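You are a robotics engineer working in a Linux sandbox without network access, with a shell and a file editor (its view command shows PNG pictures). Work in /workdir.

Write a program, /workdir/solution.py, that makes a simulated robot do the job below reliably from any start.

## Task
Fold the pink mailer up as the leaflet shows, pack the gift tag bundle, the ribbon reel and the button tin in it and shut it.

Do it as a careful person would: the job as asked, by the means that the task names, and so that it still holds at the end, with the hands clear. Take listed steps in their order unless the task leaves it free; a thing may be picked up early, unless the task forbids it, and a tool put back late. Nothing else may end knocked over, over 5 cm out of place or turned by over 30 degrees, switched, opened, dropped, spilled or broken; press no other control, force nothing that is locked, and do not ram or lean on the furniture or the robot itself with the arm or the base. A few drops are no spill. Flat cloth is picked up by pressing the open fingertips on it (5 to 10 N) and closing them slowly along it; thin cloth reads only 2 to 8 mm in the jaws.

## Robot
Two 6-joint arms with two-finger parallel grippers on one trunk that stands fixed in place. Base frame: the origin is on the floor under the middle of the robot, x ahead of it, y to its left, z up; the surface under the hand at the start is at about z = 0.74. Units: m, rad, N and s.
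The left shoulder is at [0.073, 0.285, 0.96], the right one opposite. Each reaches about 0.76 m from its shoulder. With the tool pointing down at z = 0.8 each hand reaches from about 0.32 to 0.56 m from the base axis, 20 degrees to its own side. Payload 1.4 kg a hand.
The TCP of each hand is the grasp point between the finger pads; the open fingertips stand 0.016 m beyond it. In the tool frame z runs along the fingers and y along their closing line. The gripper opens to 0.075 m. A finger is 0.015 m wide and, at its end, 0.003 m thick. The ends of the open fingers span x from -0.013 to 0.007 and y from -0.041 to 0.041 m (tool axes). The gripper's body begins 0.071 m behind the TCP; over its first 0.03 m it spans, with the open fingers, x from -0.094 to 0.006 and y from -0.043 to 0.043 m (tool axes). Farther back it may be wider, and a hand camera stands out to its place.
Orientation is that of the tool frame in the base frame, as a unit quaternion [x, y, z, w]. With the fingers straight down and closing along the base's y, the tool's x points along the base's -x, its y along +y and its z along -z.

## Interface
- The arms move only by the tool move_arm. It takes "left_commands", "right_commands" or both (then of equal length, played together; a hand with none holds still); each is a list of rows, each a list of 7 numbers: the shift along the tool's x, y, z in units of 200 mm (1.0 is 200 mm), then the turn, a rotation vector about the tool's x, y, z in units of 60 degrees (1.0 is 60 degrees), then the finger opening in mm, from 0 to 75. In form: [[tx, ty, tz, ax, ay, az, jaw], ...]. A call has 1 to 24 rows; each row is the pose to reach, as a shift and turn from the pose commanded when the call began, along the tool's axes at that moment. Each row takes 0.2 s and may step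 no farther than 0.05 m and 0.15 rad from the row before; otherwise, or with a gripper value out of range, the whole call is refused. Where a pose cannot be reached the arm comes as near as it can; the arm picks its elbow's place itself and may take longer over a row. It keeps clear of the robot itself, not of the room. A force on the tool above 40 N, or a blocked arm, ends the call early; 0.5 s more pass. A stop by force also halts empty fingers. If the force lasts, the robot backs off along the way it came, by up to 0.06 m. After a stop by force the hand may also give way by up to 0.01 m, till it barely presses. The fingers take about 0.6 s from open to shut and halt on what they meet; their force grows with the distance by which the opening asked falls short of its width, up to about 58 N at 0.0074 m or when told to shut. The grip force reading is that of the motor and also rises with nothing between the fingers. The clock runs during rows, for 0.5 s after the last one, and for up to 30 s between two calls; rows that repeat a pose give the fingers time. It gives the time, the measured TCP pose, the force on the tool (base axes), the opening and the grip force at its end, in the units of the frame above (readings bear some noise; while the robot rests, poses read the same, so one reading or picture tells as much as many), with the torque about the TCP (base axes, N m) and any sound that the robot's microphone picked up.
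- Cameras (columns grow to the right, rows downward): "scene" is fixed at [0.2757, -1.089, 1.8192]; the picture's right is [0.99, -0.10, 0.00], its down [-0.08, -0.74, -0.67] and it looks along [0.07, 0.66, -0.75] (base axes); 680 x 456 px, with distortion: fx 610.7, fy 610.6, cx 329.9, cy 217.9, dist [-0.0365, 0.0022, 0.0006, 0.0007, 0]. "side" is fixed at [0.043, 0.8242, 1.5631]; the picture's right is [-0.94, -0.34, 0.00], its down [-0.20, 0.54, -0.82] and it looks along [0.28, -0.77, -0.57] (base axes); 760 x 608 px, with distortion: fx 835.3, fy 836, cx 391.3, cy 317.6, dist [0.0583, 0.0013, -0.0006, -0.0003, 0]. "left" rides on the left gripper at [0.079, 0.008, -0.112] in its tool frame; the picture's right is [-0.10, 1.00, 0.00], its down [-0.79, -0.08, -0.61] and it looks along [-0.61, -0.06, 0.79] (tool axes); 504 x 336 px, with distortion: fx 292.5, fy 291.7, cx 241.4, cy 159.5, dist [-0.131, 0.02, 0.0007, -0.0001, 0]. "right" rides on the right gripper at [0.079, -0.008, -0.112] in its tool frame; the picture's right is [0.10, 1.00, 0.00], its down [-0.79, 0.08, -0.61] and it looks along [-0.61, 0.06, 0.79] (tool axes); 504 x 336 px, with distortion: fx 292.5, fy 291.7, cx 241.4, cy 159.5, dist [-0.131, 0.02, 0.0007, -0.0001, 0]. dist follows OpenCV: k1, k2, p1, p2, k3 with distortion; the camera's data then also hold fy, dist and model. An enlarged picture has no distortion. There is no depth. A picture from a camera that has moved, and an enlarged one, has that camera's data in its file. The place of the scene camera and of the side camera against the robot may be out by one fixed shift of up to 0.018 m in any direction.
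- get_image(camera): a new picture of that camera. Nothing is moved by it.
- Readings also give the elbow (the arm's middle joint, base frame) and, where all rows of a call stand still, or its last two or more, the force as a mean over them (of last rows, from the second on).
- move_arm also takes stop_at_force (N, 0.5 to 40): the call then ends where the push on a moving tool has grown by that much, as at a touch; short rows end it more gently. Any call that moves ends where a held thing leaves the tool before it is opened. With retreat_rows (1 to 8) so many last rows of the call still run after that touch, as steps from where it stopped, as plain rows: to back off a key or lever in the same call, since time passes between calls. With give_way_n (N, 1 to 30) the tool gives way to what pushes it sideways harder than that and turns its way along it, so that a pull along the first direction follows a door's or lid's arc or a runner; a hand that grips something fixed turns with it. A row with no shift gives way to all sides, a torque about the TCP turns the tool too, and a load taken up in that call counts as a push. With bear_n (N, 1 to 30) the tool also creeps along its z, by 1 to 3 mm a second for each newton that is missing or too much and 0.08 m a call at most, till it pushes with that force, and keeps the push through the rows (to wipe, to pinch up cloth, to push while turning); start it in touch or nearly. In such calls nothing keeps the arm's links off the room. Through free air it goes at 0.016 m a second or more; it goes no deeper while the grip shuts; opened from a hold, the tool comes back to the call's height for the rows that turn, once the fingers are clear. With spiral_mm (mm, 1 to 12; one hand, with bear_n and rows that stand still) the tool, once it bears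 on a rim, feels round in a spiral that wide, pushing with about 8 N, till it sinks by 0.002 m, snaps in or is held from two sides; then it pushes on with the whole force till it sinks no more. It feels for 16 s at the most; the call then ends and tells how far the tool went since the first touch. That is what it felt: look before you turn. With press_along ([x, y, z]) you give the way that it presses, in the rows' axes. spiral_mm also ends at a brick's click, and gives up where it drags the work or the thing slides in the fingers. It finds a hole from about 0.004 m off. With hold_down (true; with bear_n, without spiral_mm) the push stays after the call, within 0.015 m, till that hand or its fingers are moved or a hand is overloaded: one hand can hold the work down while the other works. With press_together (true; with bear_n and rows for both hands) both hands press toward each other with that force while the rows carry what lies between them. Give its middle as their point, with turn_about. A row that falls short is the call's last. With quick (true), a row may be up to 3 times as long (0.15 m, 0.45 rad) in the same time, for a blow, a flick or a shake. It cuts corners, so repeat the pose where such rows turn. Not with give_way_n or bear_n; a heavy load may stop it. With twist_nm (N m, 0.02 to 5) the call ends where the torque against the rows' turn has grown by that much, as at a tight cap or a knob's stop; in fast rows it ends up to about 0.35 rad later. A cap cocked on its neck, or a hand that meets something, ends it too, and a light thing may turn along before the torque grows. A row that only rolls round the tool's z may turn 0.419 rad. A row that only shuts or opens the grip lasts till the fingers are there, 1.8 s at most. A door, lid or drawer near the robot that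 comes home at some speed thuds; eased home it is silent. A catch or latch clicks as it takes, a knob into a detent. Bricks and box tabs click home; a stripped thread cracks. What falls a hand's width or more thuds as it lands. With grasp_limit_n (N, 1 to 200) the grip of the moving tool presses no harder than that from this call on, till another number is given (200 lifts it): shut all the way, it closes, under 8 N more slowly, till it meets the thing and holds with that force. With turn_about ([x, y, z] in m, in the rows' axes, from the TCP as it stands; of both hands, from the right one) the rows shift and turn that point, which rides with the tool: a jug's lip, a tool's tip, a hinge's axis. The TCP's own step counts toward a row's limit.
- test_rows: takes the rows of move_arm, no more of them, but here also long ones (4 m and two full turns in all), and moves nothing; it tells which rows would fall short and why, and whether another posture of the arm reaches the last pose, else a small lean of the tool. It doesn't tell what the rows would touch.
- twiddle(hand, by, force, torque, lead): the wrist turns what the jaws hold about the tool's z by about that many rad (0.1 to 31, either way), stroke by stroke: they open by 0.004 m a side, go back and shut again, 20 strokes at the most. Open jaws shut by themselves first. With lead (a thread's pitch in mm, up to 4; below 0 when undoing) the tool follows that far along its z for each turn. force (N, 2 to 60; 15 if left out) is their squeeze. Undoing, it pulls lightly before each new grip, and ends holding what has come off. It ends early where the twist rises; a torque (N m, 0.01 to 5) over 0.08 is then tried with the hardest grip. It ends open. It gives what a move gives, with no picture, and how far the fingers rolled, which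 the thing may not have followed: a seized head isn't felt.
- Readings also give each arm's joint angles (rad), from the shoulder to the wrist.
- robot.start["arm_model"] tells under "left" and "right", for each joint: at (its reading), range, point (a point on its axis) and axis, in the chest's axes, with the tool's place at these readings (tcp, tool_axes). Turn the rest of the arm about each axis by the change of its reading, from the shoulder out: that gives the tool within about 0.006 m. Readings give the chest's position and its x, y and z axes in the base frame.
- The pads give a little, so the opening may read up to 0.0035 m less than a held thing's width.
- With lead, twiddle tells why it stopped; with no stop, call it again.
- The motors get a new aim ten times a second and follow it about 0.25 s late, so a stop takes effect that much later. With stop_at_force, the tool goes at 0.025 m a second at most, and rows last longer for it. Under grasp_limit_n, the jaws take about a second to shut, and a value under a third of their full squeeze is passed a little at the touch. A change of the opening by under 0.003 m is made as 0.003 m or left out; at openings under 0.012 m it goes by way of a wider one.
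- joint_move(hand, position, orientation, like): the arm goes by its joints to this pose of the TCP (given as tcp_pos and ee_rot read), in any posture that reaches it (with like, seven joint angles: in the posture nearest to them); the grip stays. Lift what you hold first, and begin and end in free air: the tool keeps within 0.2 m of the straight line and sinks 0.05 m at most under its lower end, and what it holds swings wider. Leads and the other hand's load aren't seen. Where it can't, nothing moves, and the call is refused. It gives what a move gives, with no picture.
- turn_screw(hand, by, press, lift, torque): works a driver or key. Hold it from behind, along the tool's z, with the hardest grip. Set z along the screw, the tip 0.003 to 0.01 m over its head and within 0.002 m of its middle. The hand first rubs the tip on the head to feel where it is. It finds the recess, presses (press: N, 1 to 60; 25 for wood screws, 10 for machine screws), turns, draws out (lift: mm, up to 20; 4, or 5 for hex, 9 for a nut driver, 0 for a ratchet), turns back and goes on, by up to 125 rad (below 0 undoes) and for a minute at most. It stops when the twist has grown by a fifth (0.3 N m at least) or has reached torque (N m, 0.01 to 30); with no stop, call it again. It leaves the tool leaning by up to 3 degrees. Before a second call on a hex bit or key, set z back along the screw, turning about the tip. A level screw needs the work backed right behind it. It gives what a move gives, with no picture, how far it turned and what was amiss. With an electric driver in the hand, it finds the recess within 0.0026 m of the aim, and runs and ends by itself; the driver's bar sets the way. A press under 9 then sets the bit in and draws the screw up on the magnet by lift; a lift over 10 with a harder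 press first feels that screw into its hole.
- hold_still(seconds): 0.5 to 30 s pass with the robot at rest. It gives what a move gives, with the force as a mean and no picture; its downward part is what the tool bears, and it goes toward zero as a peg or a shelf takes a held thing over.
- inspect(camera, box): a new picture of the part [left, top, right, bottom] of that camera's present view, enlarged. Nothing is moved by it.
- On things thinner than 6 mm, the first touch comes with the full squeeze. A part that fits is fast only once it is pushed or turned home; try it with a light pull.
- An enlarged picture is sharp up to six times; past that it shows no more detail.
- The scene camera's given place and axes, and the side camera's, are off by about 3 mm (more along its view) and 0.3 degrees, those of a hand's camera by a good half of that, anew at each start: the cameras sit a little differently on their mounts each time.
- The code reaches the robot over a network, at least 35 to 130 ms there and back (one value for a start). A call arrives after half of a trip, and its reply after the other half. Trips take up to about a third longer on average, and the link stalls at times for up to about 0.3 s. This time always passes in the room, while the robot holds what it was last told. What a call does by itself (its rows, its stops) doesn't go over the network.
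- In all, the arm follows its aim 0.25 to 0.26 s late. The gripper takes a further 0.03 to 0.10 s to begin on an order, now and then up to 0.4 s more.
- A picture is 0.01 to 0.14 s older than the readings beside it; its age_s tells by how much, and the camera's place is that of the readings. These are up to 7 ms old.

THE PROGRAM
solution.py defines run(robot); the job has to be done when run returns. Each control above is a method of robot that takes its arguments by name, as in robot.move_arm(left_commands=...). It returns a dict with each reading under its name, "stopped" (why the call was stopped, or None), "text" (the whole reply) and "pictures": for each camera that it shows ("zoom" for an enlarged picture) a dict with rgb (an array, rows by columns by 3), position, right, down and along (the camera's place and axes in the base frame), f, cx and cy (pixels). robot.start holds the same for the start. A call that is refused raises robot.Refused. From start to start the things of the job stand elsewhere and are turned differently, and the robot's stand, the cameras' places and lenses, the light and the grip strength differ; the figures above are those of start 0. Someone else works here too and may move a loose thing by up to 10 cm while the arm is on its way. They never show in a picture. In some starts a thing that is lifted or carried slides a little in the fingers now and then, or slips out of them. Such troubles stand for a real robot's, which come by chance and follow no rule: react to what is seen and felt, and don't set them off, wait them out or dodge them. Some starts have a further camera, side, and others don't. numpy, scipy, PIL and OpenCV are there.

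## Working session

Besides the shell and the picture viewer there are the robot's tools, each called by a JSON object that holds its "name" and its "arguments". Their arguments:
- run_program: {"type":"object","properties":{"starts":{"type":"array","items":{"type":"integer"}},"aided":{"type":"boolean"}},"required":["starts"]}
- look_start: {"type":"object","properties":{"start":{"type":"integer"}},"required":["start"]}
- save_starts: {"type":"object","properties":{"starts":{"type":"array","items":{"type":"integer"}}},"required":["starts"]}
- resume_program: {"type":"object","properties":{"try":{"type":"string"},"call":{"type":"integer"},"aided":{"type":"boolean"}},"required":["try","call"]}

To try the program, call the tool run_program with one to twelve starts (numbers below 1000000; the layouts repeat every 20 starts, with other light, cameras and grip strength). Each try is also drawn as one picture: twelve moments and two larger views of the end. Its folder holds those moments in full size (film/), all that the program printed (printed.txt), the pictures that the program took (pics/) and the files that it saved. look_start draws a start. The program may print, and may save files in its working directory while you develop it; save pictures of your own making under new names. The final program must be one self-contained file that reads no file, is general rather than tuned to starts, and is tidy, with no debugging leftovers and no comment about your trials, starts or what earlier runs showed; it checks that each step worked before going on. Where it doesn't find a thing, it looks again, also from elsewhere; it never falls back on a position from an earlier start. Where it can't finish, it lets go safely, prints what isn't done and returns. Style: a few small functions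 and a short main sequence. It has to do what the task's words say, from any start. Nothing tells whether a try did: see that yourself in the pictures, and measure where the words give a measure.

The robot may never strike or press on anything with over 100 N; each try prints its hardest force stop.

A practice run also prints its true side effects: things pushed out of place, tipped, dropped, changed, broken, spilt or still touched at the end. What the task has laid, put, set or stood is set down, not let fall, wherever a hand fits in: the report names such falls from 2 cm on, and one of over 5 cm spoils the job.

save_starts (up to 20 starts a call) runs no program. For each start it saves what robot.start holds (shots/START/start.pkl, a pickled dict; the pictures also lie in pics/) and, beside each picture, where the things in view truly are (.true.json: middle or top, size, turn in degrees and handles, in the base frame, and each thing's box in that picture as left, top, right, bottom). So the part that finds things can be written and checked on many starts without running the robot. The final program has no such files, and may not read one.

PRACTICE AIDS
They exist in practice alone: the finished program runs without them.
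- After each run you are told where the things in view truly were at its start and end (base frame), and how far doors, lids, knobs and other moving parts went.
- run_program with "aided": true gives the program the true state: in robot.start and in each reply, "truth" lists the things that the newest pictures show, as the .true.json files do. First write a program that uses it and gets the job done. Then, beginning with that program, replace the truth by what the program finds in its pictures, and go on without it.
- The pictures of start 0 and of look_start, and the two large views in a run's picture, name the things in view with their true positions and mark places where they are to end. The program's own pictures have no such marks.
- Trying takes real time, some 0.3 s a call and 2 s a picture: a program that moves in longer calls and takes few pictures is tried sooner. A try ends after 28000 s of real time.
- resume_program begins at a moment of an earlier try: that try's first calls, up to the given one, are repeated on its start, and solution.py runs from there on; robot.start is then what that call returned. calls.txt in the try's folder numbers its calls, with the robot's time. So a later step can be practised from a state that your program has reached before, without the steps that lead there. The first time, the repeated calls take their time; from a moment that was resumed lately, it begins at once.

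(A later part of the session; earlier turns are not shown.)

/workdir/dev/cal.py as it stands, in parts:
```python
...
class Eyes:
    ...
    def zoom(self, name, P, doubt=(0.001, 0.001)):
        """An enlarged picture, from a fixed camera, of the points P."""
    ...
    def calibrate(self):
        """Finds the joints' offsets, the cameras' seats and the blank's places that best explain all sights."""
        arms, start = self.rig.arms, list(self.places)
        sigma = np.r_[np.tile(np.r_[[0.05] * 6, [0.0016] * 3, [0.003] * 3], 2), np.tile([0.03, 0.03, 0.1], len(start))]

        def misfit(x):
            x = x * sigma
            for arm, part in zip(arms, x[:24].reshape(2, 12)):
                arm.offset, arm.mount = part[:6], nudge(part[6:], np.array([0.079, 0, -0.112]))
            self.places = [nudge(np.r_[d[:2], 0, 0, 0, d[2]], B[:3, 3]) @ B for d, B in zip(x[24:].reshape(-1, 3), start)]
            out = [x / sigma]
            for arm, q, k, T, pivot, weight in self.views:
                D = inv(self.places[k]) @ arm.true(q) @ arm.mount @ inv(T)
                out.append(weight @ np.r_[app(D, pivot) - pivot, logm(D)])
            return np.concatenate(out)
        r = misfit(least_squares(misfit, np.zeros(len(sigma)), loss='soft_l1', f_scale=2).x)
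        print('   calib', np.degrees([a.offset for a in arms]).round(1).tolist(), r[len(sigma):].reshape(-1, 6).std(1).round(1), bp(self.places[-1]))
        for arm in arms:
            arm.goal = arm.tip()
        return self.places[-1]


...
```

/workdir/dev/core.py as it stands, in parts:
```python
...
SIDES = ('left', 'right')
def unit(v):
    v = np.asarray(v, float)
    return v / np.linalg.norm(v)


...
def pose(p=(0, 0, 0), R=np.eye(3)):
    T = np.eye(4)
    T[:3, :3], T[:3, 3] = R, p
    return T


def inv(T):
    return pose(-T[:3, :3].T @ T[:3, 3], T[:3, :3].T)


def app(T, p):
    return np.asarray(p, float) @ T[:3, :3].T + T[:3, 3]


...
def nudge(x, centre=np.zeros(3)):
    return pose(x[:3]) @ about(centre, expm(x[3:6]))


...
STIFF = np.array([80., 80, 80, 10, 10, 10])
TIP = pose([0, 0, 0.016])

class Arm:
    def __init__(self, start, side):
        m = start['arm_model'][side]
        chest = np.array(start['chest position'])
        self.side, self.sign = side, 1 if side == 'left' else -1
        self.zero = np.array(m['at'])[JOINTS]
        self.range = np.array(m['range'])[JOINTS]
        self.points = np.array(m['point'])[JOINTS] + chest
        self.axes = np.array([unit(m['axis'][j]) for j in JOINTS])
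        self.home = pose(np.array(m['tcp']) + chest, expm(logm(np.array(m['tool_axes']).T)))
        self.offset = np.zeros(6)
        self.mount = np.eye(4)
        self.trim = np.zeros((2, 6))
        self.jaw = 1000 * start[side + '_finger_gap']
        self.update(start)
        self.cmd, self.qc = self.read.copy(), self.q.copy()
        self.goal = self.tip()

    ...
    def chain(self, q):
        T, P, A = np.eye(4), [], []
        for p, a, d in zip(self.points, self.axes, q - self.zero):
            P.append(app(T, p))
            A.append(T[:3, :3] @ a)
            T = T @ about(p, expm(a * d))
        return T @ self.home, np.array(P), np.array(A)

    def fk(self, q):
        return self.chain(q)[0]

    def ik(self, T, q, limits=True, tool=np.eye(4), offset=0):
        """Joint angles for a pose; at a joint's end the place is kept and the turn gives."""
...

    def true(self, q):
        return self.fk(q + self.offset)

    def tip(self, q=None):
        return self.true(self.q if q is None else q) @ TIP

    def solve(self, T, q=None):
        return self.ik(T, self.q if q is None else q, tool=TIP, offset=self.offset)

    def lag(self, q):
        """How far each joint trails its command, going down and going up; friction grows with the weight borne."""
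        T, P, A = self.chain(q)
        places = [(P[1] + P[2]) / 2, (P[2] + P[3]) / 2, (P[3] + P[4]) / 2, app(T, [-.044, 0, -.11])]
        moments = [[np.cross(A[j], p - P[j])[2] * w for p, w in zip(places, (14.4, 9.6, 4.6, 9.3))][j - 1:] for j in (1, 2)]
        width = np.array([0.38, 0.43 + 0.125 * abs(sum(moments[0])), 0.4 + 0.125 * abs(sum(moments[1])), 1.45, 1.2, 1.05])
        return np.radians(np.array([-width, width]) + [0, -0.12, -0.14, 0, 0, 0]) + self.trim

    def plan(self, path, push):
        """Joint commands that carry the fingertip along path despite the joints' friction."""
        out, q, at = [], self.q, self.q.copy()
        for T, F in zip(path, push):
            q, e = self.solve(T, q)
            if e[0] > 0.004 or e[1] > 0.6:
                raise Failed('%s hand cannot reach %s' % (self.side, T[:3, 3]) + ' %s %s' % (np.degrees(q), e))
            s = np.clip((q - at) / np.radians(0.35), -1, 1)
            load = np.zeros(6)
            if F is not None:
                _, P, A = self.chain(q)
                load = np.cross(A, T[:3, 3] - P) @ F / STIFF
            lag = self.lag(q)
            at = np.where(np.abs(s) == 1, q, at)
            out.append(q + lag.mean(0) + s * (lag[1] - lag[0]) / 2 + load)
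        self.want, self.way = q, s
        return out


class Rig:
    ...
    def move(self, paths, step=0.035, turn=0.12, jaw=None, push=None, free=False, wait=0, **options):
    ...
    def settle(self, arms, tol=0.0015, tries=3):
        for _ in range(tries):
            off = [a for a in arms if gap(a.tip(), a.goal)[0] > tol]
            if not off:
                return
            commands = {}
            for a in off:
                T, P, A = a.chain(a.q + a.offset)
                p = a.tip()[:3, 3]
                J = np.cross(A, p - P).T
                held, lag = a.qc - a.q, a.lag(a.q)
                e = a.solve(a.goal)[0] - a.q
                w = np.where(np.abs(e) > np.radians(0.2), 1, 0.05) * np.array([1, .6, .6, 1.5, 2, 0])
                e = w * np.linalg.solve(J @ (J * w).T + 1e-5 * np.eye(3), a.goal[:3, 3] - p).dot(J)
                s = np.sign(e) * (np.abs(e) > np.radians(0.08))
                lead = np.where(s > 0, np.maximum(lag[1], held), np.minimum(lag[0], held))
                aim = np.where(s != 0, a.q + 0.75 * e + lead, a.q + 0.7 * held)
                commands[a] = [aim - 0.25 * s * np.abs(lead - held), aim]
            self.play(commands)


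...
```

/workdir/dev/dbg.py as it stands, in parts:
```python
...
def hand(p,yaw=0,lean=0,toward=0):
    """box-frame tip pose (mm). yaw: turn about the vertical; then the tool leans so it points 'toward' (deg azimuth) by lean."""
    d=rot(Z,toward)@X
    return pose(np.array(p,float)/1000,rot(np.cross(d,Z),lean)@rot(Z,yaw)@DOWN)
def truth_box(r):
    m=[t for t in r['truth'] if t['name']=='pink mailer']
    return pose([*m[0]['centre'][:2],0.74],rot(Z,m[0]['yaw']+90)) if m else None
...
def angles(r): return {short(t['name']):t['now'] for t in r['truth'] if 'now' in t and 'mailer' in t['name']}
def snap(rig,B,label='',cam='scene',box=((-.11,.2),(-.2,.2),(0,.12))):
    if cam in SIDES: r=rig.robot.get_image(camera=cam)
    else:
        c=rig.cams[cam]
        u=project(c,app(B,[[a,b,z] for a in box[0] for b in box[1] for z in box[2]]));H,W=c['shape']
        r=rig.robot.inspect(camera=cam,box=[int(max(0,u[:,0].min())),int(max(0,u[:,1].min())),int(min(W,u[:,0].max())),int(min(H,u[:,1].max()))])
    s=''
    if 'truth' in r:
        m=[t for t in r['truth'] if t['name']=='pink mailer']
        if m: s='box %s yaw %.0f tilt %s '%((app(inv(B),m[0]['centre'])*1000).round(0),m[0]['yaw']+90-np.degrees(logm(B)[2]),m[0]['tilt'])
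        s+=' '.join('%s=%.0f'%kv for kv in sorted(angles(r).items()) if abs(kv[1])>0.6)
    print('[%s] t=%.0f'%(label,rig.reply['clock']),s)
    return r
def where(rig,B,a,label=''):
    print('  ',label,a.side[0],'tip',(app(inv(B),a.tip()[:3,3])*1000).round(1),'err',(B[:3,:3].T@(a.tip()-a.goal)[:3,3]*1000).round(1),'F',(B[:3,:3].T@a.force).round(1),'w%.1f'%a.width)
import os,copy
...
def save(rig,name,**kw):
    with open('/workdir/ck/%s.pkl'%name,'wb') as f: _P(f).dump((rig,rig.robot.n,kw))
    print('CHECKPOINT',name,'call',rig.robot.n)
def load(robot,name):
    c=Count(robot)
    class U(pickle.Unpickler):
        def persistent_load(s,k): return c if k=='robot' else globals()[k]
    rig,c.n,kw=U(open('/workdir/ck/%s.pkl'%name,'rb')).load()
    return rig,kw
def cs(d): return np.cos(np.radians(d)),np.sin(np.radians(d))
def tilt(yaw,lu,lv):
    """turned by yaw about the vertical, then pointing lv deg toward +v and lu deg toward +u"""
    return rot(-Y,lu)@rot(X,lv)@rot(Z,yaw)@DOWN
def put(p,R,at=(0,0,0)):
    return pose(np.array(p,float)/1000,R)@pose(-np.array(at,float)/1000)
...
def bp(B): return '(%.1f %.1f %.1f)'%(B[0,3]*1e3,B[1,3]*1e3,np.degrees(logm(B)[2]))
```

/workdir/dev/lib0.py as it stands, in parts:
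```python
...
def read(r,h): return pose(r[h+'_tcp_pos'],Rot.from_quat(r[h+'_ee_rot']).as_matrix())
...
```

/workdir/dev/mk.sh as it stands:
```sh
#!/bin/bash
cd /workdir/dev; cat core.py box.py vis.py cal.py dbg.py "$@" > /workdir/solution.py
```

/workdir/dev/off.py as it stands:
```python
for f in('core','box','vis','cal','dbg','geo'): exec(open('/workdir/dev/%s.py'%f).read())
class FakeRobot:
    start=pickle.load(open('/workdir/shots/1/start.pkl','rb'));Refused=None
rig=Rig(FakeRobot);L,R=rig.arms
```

```bash
cd /workdir; python3 - <<'EOF'
s=open('/workdir/dev/core.py').read()
s=s.replace("""    def true(self, q):
        return self.fk(q + self.offset)
""","""    def weight(self, q):
        \"\"\"The moment of the arm's own weight on each joint.\"\"\"
        T, P, A = self.chain(q)
        places = np.array([(P[1] + P[2]) / 2, (P[2] + P[3]) / 2, (P[3] + P[4]) / 2, app(T, [-.044, 0, -.11])])
        d = places - P[:, None]
        return ((A[:, 1:2] * d[..., 0] - A[:, :1] * d[..., 1]) * BORNE).sum(1)

    def bend(self, q):
        return self.offset + FLEX * self.weight(q) / STIFF

    def true(self, q):
        return pose(self.seat) @ self.fk(q + self.bend(q))
""")
s=s.replace("""        return self.ik(T, self.q if q is None else q, tool=TIP, offset=self.offset)
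""","""        q = self.q if q is None else q
        for _ in range(2):
            q, error = self.ik(pose(-self.seat) @ T, q, tool=TIP, offset=self.bend(q))
        return q, error
""")
i=s.index("        T, P, A = self.chain(q)\n        places = [(P[1]");j=s.index("        return np.radians(np.array([-width")
s=s[:i]+"        width = np.array([0.38, 0.43, 0.4, 1.45, 1.2, 1.05]) + 0.125 * np.abs(self.weight(q)) * [0, 1, 1, 0, 0, 0]\n"+s[j:]
s=s.replace("TIP = pose([0, 0, 0.016])","FLEX = np.array([0, 0.04, 0.06, 0.12, 0.12, 0])\nBORNE = np.triu(np.ones((4, 4)))[[0, 0, 1, 2, 3, 3]] * [14.4, 9.6, 4.6, 9.3]\nTIP = pose([0, 0, 0.016])")
s=s.replace("        self.offset = np.zeros(6)\n","        self.offset, self.seat = np.zeros(6), np.zeros(3)\n")
s=s.replace("load = np.cross(A, T[:3, 3] - P) @ F / STIFF","load = np.cross(A, T[:3, 3] - self.seat - P) @ F / STIFF * 1.12")
s=s.replace("J = np.cross(A, p - P).T","J = np.cross(A, p - a.seat - P).T")
open('/workdir/dev/core.py','w').write(s)
s=open('/workdir/dev/cal.py').read()
s=s.replace("np.r_[[0.05] * 6, [0.0016] * 3, [0.003] * 3]","np.r_[0.01, 0.012, 0.012, 0.05, 0.04, 0.03, 0.012, 0.012, 0.008, [0.0016] * 3, [0.003] * 3]")
s=s.replace("x[:24].reshape(2, 12)","x[:30].reshape(2, 15)").replace("x[24:]","x[30:]")
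s=s.replace("arm.offset, arm.mount = part[:6], nudge(part[6:], np.array([0.079, 0, -0.112]))","arm.offset, arm.seat, arm.mount = part[:6], part[6:9], nudge(part[9:], np.array([0.079, 0, -0.112]))")
s=s.replace("np.degrees([a.offset for a in arms]).round(1).tolist(),","[(np.degrees(a.offset).round(1).tolist(), (a.seat * 1000).round().tolist()) for a in arms],")
open('/workdir/dev/cal.py','w').write(s)
EOF
cat > dev/b5.py <<'EOF'
exec(open('dev/off.py').read())
for n in(405,382,439):
    rig,kw=load(FakeRobot,'cal%d'%n);eyes=kw['eyes'];Bt=kw['Bt']
    t=time.time();kw['B']=eyes.calibrate();print(bp(Bt[1]),time.time()-t)
    for a in rig.arms: print([(1e3*(app(inv(eyes.places[k])@a.true(q)@a.mount@inv(T),(T@TIP)[:3,3])-(T@TIP)[:3,3])).round(1).tolist() for arm,q,k,T,pv,w in eyes.views if arm is a])
    save(rig,'std%d'%n,**kw)
EOF
python3 dev/b5.py
```

```text
   calib [([-0.0, -0.8, 0.0, 0.3, 2.2, -0.5], [-11.0, -4.0, -3.0]), ([-0.4, -0.4, 0.5, 4.9, -0.8, -1.2], [11.0, 0.0, 0.0])] [0.6 0.9 0.8 0.6 0.2 0.3 0.9 0.5 0.4 0.6 0.8 0.7 1.  1.1 0.9 0.6] (409.1 7.1 -0.2)
(422.0 6.0 0.0) 2.6026430130004883
[[0.1, -1.8, 0.3], [-0.4, 0.8, -0.0], [-0.1, 0.0, 0.0], [-0.9, -1.0, -0.2], [-0.1, 0.3, 0.0], [0.2, 0.8, 0.8], [-0.3, 1.1, 0.2], [0.2, -0.6, 0.5]]
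[[-0.2, 1.2, -0.8], [0.4, 0.0, 1.0], [-0.1, -0.0, -0.3], [-0.6, 1.0, 0.8], [0.8, -1.0, -0.7], [-0.5, 0.2, 0.6], [0.6, -2.7, -0.7], [-0.7, 1.2, -0.2]]
CHECKPOINT std405 call 30
   calib [([-0.6, -0.7, 0.1, -0.9, -0.5, 1.6], [-0.0, 1.0, -2.0]), ([-0.6, -0.3, -0.3, -1.0, -1.2, -0.6], [0.0, -1.0, 1.0])] [0.3 0.8 0.6 0.2 0.5 0.6 0.7 0.7 0.6 0.9 1.  0.5 0.9 0.8 0.7 0.7] (402.1 8.4 -9.9)
(398.0 8.0 -10.0) 2.1990013122558594
[[0.0, -0.6, -0.3], [0.3, -0.3, -0.4], [-0.1, 0.2, 0.1], [-0.8, -0.9, -0.1], [0.0, 0.1, 0.5], [-0.1, 0.6, 1.2], [-0.2, 1.1, 0.8], [-0.4, -0.3, -0.1]]
[[-0.3, 0.3, -0.4], [-0.1, 0.5, -0.1], [0.3, 0.5, -0.1], [-0.7, 1.9, 1.8], [0.4, -1.9, -0.2], [-0.2, -0.3, 0.2], [1.7, -1.6, -0.5], [-1.0, 0.4, -0.7]]
CHECKPOINT std382 call 30
   calib [([-0.5, -0.3, -0.3, -3.4, -0.3, 0.7], [-12.0, -3.0, 1.0]), ([-1.2, -0.6, 0.3, 1.5, -2.0, -0.7], [10.0, -1.0, -0.0])] [0.9 0.8 0.4 0.6 0.5 0.5 0.8 0.4 0.3 0.6 1.  0.9 1.  1.1 1.  0.8] (428.4 -36.5 -0.9)
(425.0 -35.0 -1.0) 3.166175127029419
[[-1.3, -1.0, 1.4], [0.5, 1.0, 0.2], [-1.0, 0.1, 0.1], [-0.8, -1.2, 0.6], [0.1, 0.1, 0.1], [-0.2, 0.5, 0.5], [0.7, 0.2, 0.1], [-0.4, -0.9, -0.2]]
[[0.3, -1.6, -1.2], [-0.3, -0.0, -0.6], [-0.3, 0.7, 0.1], [-0.5, 1.1, 0.6], [0.8, -0.3, 0.3], [-0.2, 0.5, 1.5], [0.2, -1.8, 0.8], [-0.8, 0.7, -0.3]]
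CHECKPOINT std439 call 30
```

```bash
cd /workdir
python3 - <<'EOF'
s=open('/workdir/dev/dbg.py').read()
i=s.index("def snap(");j=s.index("def where(")
s=s[:i]+'''T0=[]
def tell(r,label):
    s=''
    if 'truth' in r:
        m=[t for t in r['truth'] if t['name']=='pink mailer']
        if m: s='box %s tilt %s z %.0f '%(bp(truth_box(r)),m[0]['tilt'],m[0]['centre'][2]*1e3-740)
        s+=' '.join('%s=%.0f'%kv for kv in sorted(angles(r).items()) if abs(kv[1])>0.6)
    print('[%s]'%label,s)
def snap(eyes,B,label='',cam='side',box=((-.11,.2),(-.2,.2),(0,.12))):
    if cam in SIDES: c=eyes.hand(eyes.rig.arms[SIDES.index(cam)])
    else: c=eyes.zoom(cam,app(B,[[a,b,z] for a in box[0] for b in box[1] for z in box[2]]))
    tell(eyes.last,label);return c
'''+s[j:]
s=s.replace("def where(rig,B,a,label=''):\n    print('  ',label,a.side[0],'tip',(app(inv(B),a.tip()[:3,3])*1000).round(1),","def where(rig,B,a,label='',at=(0,0,0)):\n    print('  ',label,a.side[0],'tip',(app(inv(B)@a.tip(),np.array(at)/1000)*1000).round(1),")
open('/workdir/dev/dbg.py','w').write(s)
EOF
cat > dev/e8.py <<'EOF'
def run(robot):
    rig,kw=load(robot,'std405');B=kw['B'];eyes=kw['eyes'];L,R=rig.arms;RB=B[:3,:3]
    HL=lambda z:B@hand([25,0,z],0,42,-70)
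    w=36;at=[0,w/2,0]
    FR=lambda u,z,lean=14:B@put([u,-30,z],tilt(90,lean,5),at)
    rig.move({L:HL(60),R:FR(-114,60)},jaw={L:0,R:w},free=True)
    rig.move({L:HL(15),R:FR(-114,15)},free=True)
    rig.settle([L,R])
    rig.move({L:HL(3),R:FR(-114,-1)},step=0.006)
    rig.move({L:HL(3)},push={L:-15*Z});where(rig,B,L)
    save(rig,'f0',B=B,eyes=eyes)
    def rep(l):
        where(rig,B,R,l,at);print('      cmd-tip',(B[:3,:3].T@(R.tip(R.qc)-R.tip())[:3,3]*1000).round(1),'dq',np.degrees(R.qc-R.q).round(1))
        snap(eyes,B,l,'right')
    rep('down')
    N=7
    rig.move({R:FR(-94,-1)},step=0.005);rep('slide')
    R.goal=FR(-105,0)
    rig.move({R:FR(-104,0)},push={R:RB@[N,0,-1]});rep('edge')
    arc=lambda a:FR(-51.3-53*cs(a)[0],53*cs(a)[1])
    def push(T):
        p=app(inv(B)@T,np.array(at)/1000);r=unit([-.0513-p[0],0,-p[2]]);return RB@(N*r+1.5*np.array([-r[2],0,r[0]]))
    for a0,a1 in((0,10),(10,30),(30,70)):
        rig.move({R:[arc(a) for a in np.arange(a0+5,a1+1,5)]},push={R:push});rep(a1)
    rig.move({R:FR(-90,80)})
    snap(eyes,B,'rel','side')
    save(rig,'f1',B=B,eyes=eyes)
EOF
dev/mk.sh e8.py
```

```text
(no output)
```

{"name": "resume_program", "arguments": {"try": "020_start1", "call": 30, "aided": true}}

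```text
start 1: the program ran to its end; ended at 54 s after 20 calls; force stops 0; side effects: mailer is still touched; picture: runs/021_start1/film.png
truly, at the start (base frame, m): pink mailer middle [0.405, -0.036, 0.741], turned -103.0 degrees; gift tag bundle middle [0.417, 0.226, 0.748], turned -166.0 degrees; pink mailer inside top [0.409, -0.037, 0.743], turned -103.0 degrees; ribbon reel middle [0.456, -0.34, 0.748], turned -132.0 degrees; button tin middle [0.591, -0.317, 0.748], turned 127.0 degrees; pink mailer front wall middle [0.329, -0.019, 0.741], turned to 0.0 degrees (shut 90.0, open 0.0); pink mailer right inner wall middle [0.366, -0.211, 0.741], turned to 0.0 degrees (shut 90.0, open 0.0); pink mailer left front ear middle [0.354, 0.09, 0.741], turned to -0.0 degrees (shut 90.0, open 0.0); pink mailer right wall top middle [0.372, -0.183, 0.741], turned to -0.0 degrees (shut 90.0, open 0.0); pink mailer right outer wall middle [0.379, -0.154, 0.741], turned to -0.0 degrees (shut 90.0, open 0.0); pink mailer right front ear middle [0.306, -0.129, 0.741], turned to -0.0 degrees (shut 90.0, open 0.0); pink mailer left outer wall middle [0.431, 0.081, 0.741], turned to -0.0 degrees (shut 90.0, open 0.0); pink mailer right back ear middle [0.455, -0.163, 0.741], turned to 0.0 degrees (shut 90.0, open 0.0); pink mailer left wall top middle [0.437, 0.11, 0.741], turned to -0.0 degrees (shut 90.0, open 0.0); pink mailer left inner wall middle [0.444, 0.138, 0.741], turned to -0.0 degrees (shut 90.0, open 0.0); pink mailer right lid wing middle [0.534, -0.169, 0.741], turned to 0.0 degrees (shut 90.0, open 0.0)
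truly, at the end (base frame, m): pink mailer middle [0.425, 0.007, 0.741], turned -90.0 degrees; gift tag bundle middle [0.417, 0.232, 0.748], turned -175.0 degrees; pink mailer inside top [0.429, 0.007, 0.743], turned -90.0 degrees; ribbon reel middle [0.456, -0.34, 0.748], turned -132.0 degrees; button tin middle [0.591, -0.317, 0.748], turned 127.0 degrees; pink mailer back wall middle [0.504, 0.007, 0.742], turned to 0.2 degrees (shut 90.0, open 0.0); pink mailer front wall middle [0.348, 0.006, 0.742], turned to 0.5 degrees (shut 90.0, open 0.0); pink mailer left outer wall middle [0.424, 0.127, 0.742], turned to 0.4 degrees (shut 90.0, open 0.0); pink mailer left back ear middle [0.501, 0.12, 0.742], turned to 0.3 degrees (shut 90.0, open 0.0); pink mailer right front ear middle [0.35, -0.106, 0.742], turned to 0.2 degrees (shut 90.0, open 0.0); pink mailer right outer wall middle [0.426, -0.113, 0.742], turned to 0.3 degrees (shut 90.0, open 0.0); pink mailer right back ear middle [0.503, -0.105, 0.742], turned to 0.3 degrees (shut 90.0, open 0.0); pink mailer lid middle [0.58, 0.008, 0.742], turned to -0.1 degrees (shut 90.0, open 0.0); pink mailer left front ear middle [0.348, 0.118, 0.742], turned to 0.2 degrees (shut 90.0, open 0.0); pink mailer left wall top middle [0.424, 0.157, 0.742], turned to 0.1 degrees (shut 90.0, open 0.0); pink mailer right wall top middle [0.427, -0.143, 0.742], turned to 0.3 degrees (shut 90.0, open 0.0)
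truly, parts that move: pink mailer front wall turns from 90 (shut) to 0 (open) degrees: 0 at the start, 0 to 0.6 on the way, 0.5 at the end; pink mailer right inner wall turns from 90 (shut) to 0 (open) degrees: 0 at the start, 0 to 0.2 on the way, 0.2 at the end; pink mailer left front ear turns from 90 (shut) to 0 (open) degrees: -0 at the start, -0 to 0.2 on the way, 0.2 at the end; pink mailer right wall top turns from 90 (shut) to 0 (open) degrees: -0 at the start, -0 to 0.4 on the way, 0.3 at the end; pink mailer right outer wall turns from 90 (shut) to 0 (open) degrees: -0 at the start, -0 to 0.3 on the way, 0.3 at the end; pink mailer right front ear turns from 90 (shut) to 0 (open) degrees: -0 at the start, -0 to 0.2 on the way, 0.2 at the end; pink mailer left outer wall turns from 90 (shut) to 0 (open) degrees: -0 at the start, -0 to 0.4 on the way, 0.4 at the end; pink mailer right back ear turns from 90 (shut) to 0 (open) degrees: 0 at the start, 0 to 0.3 on the way, 0.3 at the end
    l tip [22.7  2.3 -1.1] err [-2.3  2.3 -4.1] F [-2.9  0.8 16.5] w0.0
CHECKPOINT f0 call 37
   down r tip [-113.5  -28.1    4.9] err [0.4 1.8 6. ] F [-1.4 -2.2  7.7] w36.0
      cmd-tip [  1.2  -2.5 -13.7] dq [-0.3  2.3  0.2 -2.1  0.4  0.8]
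[down] box (422.0 6.0 0.0) tilt 0 z 1 
   slide r tip [-110.8  -30.6    4.3] err [-16.6  -0.3   4.4] F [-8.6 -4.7  7.9] w36.2
      cmd-tip [ 14.5  -1.1 -10.3] dq [-1.4  2.4 -0.9 -2.4  0.7 -1.9]
[slide] box (422.0 6.0 0.0) tilt 0 z 1 
   edge r tip [-100.7  -29.9    7.2] err [3.2 0.1 7.5] F [0.9 3.4 3.6] w36.0
      cmd-tip [42.8 11.3  9.6] dq [-1.5  0.7 -0.5 -8.5  6.1 -1.2]
[edge] box (425.0 7.0 0.0) tilt 0 z 1 
   10 r tip [-95.7 -29.3   9.2] err [7.7 0.6 0.6] F [-7.2 -0.3 -5.5] w36.4
      cmd-tip [42.6 16.1 34.4] dq [-1.5 -2.4 -2.7 -3.1  4.7 -2.4]
[10] box (425.0 7.0 0.0) tilt 0 z 1 
   30 r tip [-64.5 -24.5  36.2] err [32.1  5.4 11.4] F [-0.2  1.4 -2.8] w36.0
      cmd-tip [11.8  6.5 14.9] dq [-0.2 -1.3 -1.  -0.4  1.1 -1.2]
[30] box (425.0 7.0 0.0) tilt 0 z 1 
   70 r tip [-58.4 -33.   40.6] err [10.8 -3.  -8.5] F [-5.6 -6.   1.1] w36.0
      cmd-tip [-1.4 -1.7 -6.1] dq [-0.6  1.5 -1.4  1.7 -1.4 -0.9]
[70] box (425.0 7.0 0.0) tilt 0 z 1 
[rel] box (425.0 7.0 0.0) tilt 0 z 1 
CHECKPOINT f1 call 50
```

```bash
cd /workdir; ls dev runs ck; wc -l dev/*.py
```

```text
ck:
cal1.pkl
cal382.pkl
cal405.pkl
cal439.pkl
down1.pkl
down2.pkl
f0.pkl
f1.pkl
std382.pkl
std405.pkl
std439.pkl

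dev:
a1.py
a2.py
a3.py
a4.py
a5.py
a6.py
a7.py
a8.py
a9.py
b1.py
b2.py
b3.py
b4.py
b5.py
box.py
cal.py
core.py
dbg.py
e1.py
e10.py
e2.py
e3.py
e4.py
e5.py
e6.py
e7.py
e8.py
e9.py
geo.py
lib0.py
mk.sh
mont.py
off.py
plot.py
vis.py
vis0.py

runs:
002_start0
003_start0
004_start19
005_start19
006_start8
007_start7
008_start11
009_start1
010_start1
011_start12
011_start14
011_start9
012_start1
013_start1
014_start1
015_start1
016_start1
017_start1
018_start1
019_start1
020_start1
020_start13
020_start7
021_start1
   36 dev/a1.py
   29 dev/a2.py
   16 dev/a3.py
   27 dev/a4.py
   10 dev/a5.py
   11 dev/a6.py
   16 dev/a7.py
   13 dev/a8.py
   20 dev/a9.py
    9 dev/b1.py
    6 dev/b2.py
   14 dev/b3.py
   12 dev/b4.py
    6 dev/b5.py
   29 dev/box.py
  111 dev/cal.py
  280 dev/core.py
   66 dev/dbg.py
   21 dev/e1.py
   10 dev/e10.py
   20 dev/e2.py
   20 dev/e3.py
   19 dev/e4.py
   12 dev/e5.py
   22 dev/e6.py
   25 dev/e7.py
   27 dev/e8.py
   13 dev/e9.py
   48 dev/geo.py
   79 dev/lib0.py
   14 dev/mont.py
    4 dev/off.py
   14 dev/plot.py
  194 dev/vis.py
   48 dev/vis0.py
 1301 total
```

```bash
cd /workdir; cat dev/core.py dev/box.py
```

```text
import numpy as np
import cv2
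import pickle, time
from scipy.optimize import least_squares

np.set_printoptions(suppress=True, linewidth=170, precision=2)
X, Y, Z = np.eye(3)
SIDES = ('left', 'right')


def unit(v):
    v = np.asarray(v, float)
    return v / np.linalg.norm(v)


def expm(v):
    return cv2.Rodrigues(np.asarray(v, float))[0]


def logm(R):
    return cv2.Rodrigues(np.ascontiguousarray(R[:3, :3]))[0].ravel()


def rot(axis, deg):
    return expm(unit(axis) * np.radians(deg))


def pose(p=(0, 0, 0), R=np.eye(3)):
    T = np.eye(4)
    T[:3, :3], T[:3, 3] = R, p
    return T


def inv(T):
    return pose(-T[:3, :3].T @ T[:3, 3], T[:3, :3].T)


def app(T, p):
    return np.asarray(p, float) @ T[:3, :3].T + T[:3, 3]


def about(point, R):
    return pose(point - R @ point, R)


def nudge(x, centre=np.zeros(3)):
    return pose(x[:3]) @ about(centre, expm(x[3:6]))


def blend(A, B, s):
    return pose(A[:3, 3] + s * (B[:3, 3] - A[:3, 3]), A[:3, :3] @ expm(s * logm(inv(A) @ B)))


def gap(A, B):
    return np.linalg.norm(B[:3, 3] - A[:3, 3]), np.linalg.norm(logm(inv(A) @ B))


def divide(A, targets, step, turn):
    out = []
    for B in targets:
        d, a = gap(A, B)
        n = max(1, int(np.ceil(max(d / step, a / turn) - 1e-6)))
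        out += [blend(A, B, (i + 1) / n) for i in range(n)]
        A = B
    return out


def quat_matrix(q):
    q = unit(q)
    return expm(unit(q[:3]) * 2 * np.arccos(np.clip(q[3], -1, 1)))


class Failed(Exception):
    pass


JOINTS = [0, 1, 3, 4, 5, 6]
STIFF = np.array([80., 80, 80, 10, 10, 10])
FLEX = np.array([0, 0.04, 0.06, 0.12, 0.12, 0])
BORNE = np.triu(np.ones((4, 4)))[[0, 0, 1, 2, 3, 3]] * [14.4, 9.6, 4.6, 9.3]
TIP = pose([0, 0, 0.016])


class Arm:
    def __init__(self, start, side):
        m = start['arm_model'][side]
        chest = np.array(start['chest position'])
        self.side, self.sign = side, 1 if side == 'left' else -1
        self.zero = np.array(m['at'])[JOINTS]
        self.range = np.array(m['range'])[JOINTS]
        self.points = np.array(m['point'])[JOINTS] + chest
        self.axes = np.array([unit(m['axis'][j]) for j in JOINTS])
        self.home = pose(np.array(m['tcp']) + chest, expm(logm(np.array(m['tool_axes']).T)))
        self.offset, self.seat = np.zeros(6), np.zeros(3)
        self.mount = np.eye(4)
        self.trim = np.zeros((2, 6))
        self.jaw = 1000 * start[side + '_finger_gap']
        self.update(start)
        self.cmd, self.qc = self.read.copy(), self.q.copy()
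        self.goal = self.tip()

    def update(self, reply):
        s = self.side
        self.read = pose(reply[s + '_tcp_pos'], quat_matrix(reply[s + '_ee_rot']))
        self.q = np.array(reply[s + '_joint angles'])[JOINTS]
        self.q = (self.q + self.ik(self.read, self.q, limits=False)[0]) / 2
        self.force = np.array(reply[s + '_contact_force'])
        self.width = 1000 * reply[s + '_finger_gap']

    def chain(self, q):
        T, P, A = np.eye(4), [], []
        for p, a, d in zip(self.points, self.axes, q - self.zero):
            P.append(app(T, p))
            A.append(T[:3, :3] @ a)
            T = T @ about(p, expm(a * d))
        return T @ self.home, np.array(P), np.array(A)

    def fk(self, q):
        return self.chain(q)[0]

    def ik(self, T, q, limits=True, tool=np.eye(4), offset=0):
        """Joint angles for a pose; at a joint's end the place is kept and the turn gives."""
        w = np.array([1, 1, 1, .03, .03, .03])
        lo, hi = self.range[:, 0] + 0.08, self.range[:, 1] - 0.08
        for _ in range(50):
            C, P, A = self.chain(q + offset)
            C = C @ tool
            e = np.r_[T[:3, 3] - C[:3, 3], logm(T[:3, :3] @ C[:3, :3].T)] * w
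            J = np.vstack([np.cross(A, C[:3, 3] - P).T, A.T]) * w[:, None]
            d = np.linalg.solve(J.T @ J + 5e-6 * np.eye(6), J.T @ e)
            if limits:
                J[:, ((q <= lo) & (d < 0)) | ((q >= hi) & (d > 0))] = 0
                d = np.linalg.solve(J.T @ J + 5e-6 * np.eye(6), J.T @ e)
            if np.abs(d).max() < 2e-4:
                break
            q = q + d * min(1, 0.3 / np.abs(d).max())
            if limits:
                q = np.clip(q, lo, hi)
        return q, (np.linalg.norm(e[:3]), np.linalg.norm(e[3:]) / w[3])

    def weight(self, q):
        """The moment of the arm's own weight on each joint."""
        T, P, A = self.chain(q)
        places = np.array([(P[1] + P[2]) / 2, (P[2] + P[3]) / 2, (P[3] + P[4]) / 2, app(T, [-.044, 0, -.11])])
        d = places - P[:, None]
        return ((A[:, 1:2] * d[..., 0] - A[:, :1] * d[..., 1]) * BORNE).sum(1)

    def bend(self, q):
        return self.offset + FLEX * self.weight(q) / STIFF

    def true(self, q):
        return pose(self.seat) @ self.fk(q + self.bend(q))

    def tip(self, q=None):
        return self.true(self.q if q is None else q) @ TIP

    def solve(self, T, q=None):
        q = self.q if q is None else q
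        for _ in range(2):
            q, error = self.ik(pose(-self.seat) @ T, q, tool=TIP, offset=self.bend(q))
        return q, error

    def lag(self, q):
        """How far each joint trails its command, going down and going up; friction grows with the weight borne."""
        width = np.array([0.38, 0.43, 0.4, 1.45, 1.2, 1.05]) + 0.125 * np.abs(self.weight(q)) * [0, 1, 1, 0, 0, 0]
        return np.radians(np.array([-width, width]) + [0, -0.12, -0.14, 0, 0, 0]) + self.trim

    def plan(self, path, push):
        """Joint commands that carry the fingertip along path despite the joints' friction."""
        out, q, at = [], self.q, self.q.copy()
        for T, F in zip(path, push):
            q, e = self.solve(T, q)
            if e[0] > 0.004 or e[1] > 0.6:
                raise Failed('%s hand cannot reach %s' % (self.side, T[:3, 3]) + ' %s %s' % (np.degrees(q), e))
            s = np.clip((q - at) / np.radians(0.35), -1, 1)
            load = np.zeros(6)
            if F is not None:
                _, P, A = self.chain(q)
                load = np.cross(A, T[:3, 3] - self.seat - P) @ F / STIFF * 1.12
            lag = self.lag(q)
            at = np.where(np.abs(s) == 1, q, at)
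            out.append(q + lag.mean(0) + s * (lag[1] - lag[0]) / 2 + load)
        self.want, self.way = q, s
        return out


class Rig:
    def __init__(self, robot):
        self.robot = robot
        self.arms = [Arm(robot.start, s) for s in SIDES]
        self.reply = robot.start

    def play(self, commands, jaws=None, **options):
        """Sends joint commands {arm: [q, ...]} of equal length as rows."""
        arms = list(commands)
        n = len(commands[arms[0]])
        rows, last = [], {a: a.cmd for a in arms}
        for i in range(n):
            T = {a: a.fk(commands[a][i]) for a in arms}
            k = max(int(max(np.divide(gap(last[a], T[a]), (0.049, 0.147)))) + 1 for a in arms)
            rows += [{a: (blend(last[a], T[a], (j + 1) / k), jaws[a][i] if jaws and a in jaws else a.jaw) for a in arms} for j in range(k)]
            last = T
        for i in range(0, len(rows), 24):
            part = rows[i:i + 24]
            call = {a.side + '_commands': [[*map(float, (inv(a.cmd) @ r[a][0])[:3, 3] / 0.2), *map(float, logm(inv(a.cmd) @ r[a][0]) / np.radians(60)),
                                            float(np.clip(r[a][1], 0, 75))] for r in part] for a in arms}
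            self.reply = self.robot.move_arm(**call, **options)
            for a in self.arms:
                a.update(self.reply)
            for a in arms:
                a.cmd, a.jaw = part[-1][a]
                a.qc = commands[a][-1]
            short = [(k, v) for k, v in self.reply.items() if 'out of reach' in k]
            if self.reply['stopped'] or short:
                print('STOP', self.reply['stopped'], short)
                for a in arms:
                    if self.reply['stopped'] or any(k.startswith(a.side) for k, v in short):
                        a.cmd, a.qc = a.read.copy(), a.q.copy()
                return False
        return True

    def move(self, paths, step=0.035, turn=0.12, jaw=None, push=None, free=False, wait=0, **options):
        dense = {a: divide(a.goal, p if isinstance(p, list) else [p], step, turn) for a, p in paths.items()}
        n = max(len(p) for p in dense.values())
        for a, p in dense.items():
            if len(p) < n:
                p = [a.goal] + p
                t = np.linspace(0, len(p) - 1, n + 1)[1:]
                dense[a] = [blend(p[min(int(s), len(p) - 2)], p[min(int(s), len(p) - 2) + 1], s - min(int(s), len(p) - 2)) for s in t]
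        for a, j in (jaw or {}).items():
            a.jaw = j
        before = {a: a.q for a in dense}
        commands = {}
        for a, p in dense.items():
            F = (push or {}).get(a)
            commands[a] = a.plan(p, [F(T) if callable(F) else F for T in p])
            commands[a] += commands[a][-1:] * wait
            a.goal = p[-1]
        ok = self.play(commands, **options)
        if ok and free:
            for a in dense:
                for j in np.flatnonzero((np.abs(a.way) == 1) & ((a.q - before[a]) * a.way > np.radians(0.3))):
                    k = int(a.way[j] > 0)
                    a.trim[k, j] += 0.15 * np.clip(a.qc[j] - a.q[j] - a.lag(a.q)[k, j], -0.01, 0.01)
        return ok

    def settle(self, arms, tol=0.0015, tries=3):
        for _ in range(tries):
            off = [a for a in arms if gap(a.tip(), a.goal)[0] > tol]
            if not off:
                return
            commands = {}
            for a in off:
                T, P, A = a.chain(a.q + a.offset)
                p = a.tip()[:3, 3]
                J = np.cross(A, p - a.seat - P).T
                held, lag = a.qc - a.q, a.lag(a.q)
                e = a.solve(a.goal)[0] - a.q
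                w = np.where(np.abs(e) > np.radians(0.2), 1, 0.05) * np.array([1, .6, .6, 1.5, 2, 0])
                e = w * np.linalg.solve(J @ (J * w).T + 1e-5 * np.eye(3), a.goal[:3, 3] - p).dot(J)
                s = np.sign(e) * (np.abs(e) > np.radians(0.08))
                lead = np.where(s > 0, np.maximum(lag[1], held), np.minimum(lag[0], held))
                aim = np.where(s != 0, a.q + 0.75 * e + lead, a.q + 0.7 * held)
                commands[a] = [aim - 0.25 * s * np.abs(lead - held), aim]
            self.play(commands)


def project(cam, P):
    V = (np.asarray(P, float) - cam['position']) @ np.array([cam['right'], cam['down'], cam['along']]).T
    x, y = V[..., 0] / V[..., 2], V[..., 1] / V[..., 2]
    if 'dist' in cam:
        k1, k2, p1, p2, k3 = cam['dist']
        r = x * x + y * y
        g = 1 + k1 * r + k2 * r * r + k3 * r ** 3
        x, y = x * g + 2 * p1 * x * y + p2 * (r + 2 * x * x), y * g + p1 * (r + 2 * y * y) + 2 * p2 * x * y
    return np.stack([cam['f'] * x + cam['cx'], cam.get('fy', cam['f']) * y + cam['cy']], -1)


DOWN = np.diag([-1., 1, -1])
small = nudge
def mirrored(half):
    return half + [(u, -v) for u, v in half[::-1]]


CARD = 0.003
PANELS = {
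    'base': (None, (0, 0), (1, 0), mirrored([(-51.3, 93.2), (51.3, 93.2)])),
    'front': ('base', (-51.3, 0), (-1, 0), mirrored([(-94.2, 0), (-95.6, 5.3), (-99.4, 9.1), (-104.7, 10.5), (-104.7, 91), (-51.3, 91)])[:-1]),
    'back': ('base', (51.3, 0), (1, 0), mirrored([(51.3, 91), (104.7, 91)])),
    'lid': ('back', (104.7, 0), (1, 0), mirrored([(104.7, 83), (205, 83)])),
    'flap': ('lid', (204, 0), (1, 0), mirrored([(204, 78), (230, 78), (241, 75), (249, 67), (252, 56)]))}
for tag, s in (('L', 1), ('R', -1)):
    ear = [(102.2, 90), (100.5, 112.7), (86, 138), (57.3, 138), (54.3, 134.3), (54.3, 90)]
    for name, parent, hinge, outline in (
            ('front ear', 'front', 90, [(-u, v) for u, v in ear]),
            ('back ear', 'back', 90, ear),
            ('outer', 'base', 93.2, [(-53.2, 93.2), (-53.2, 146.3), (53.2, 146.3), (53.2, 93.2)]),
            ('top', 'outer' + tag, 146.3, [(-49, 146.3), (-49, 153.3), (49, 153.3), (49, 146.3)]),
            ('inner', 'top' + tag, 153.3, [(-49, 153.3), (-46, 204.7), (46, 204.7), (49, 153.3)]),
            ('wing', 'lid', 82, [(108.7, 82), (111, 94.3), (119, 105), (133.8, 116.5), (150, 125.8), (183.5, 125.8), (198, 82)])):
        PANELS[name + tag] = (parent, (0, s * hinge), (0, s), [(u, s * v) for u, v in outline])


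def frames(angles):
    """Where each panel's flat coordinates lie in the base panel's frame, for these hinge angles (degrees)."""
    F = {'base': np.eye(4)}
    for name, (parent, hinge, out, _) in list(PANELS.items())[1:]:
        F[name] = F[parent] @ about(np.r_[hinge, 1.5] / 1000, rot(np.cross([*out, 0], Z), angles.get(name, 0)))
    return F
```

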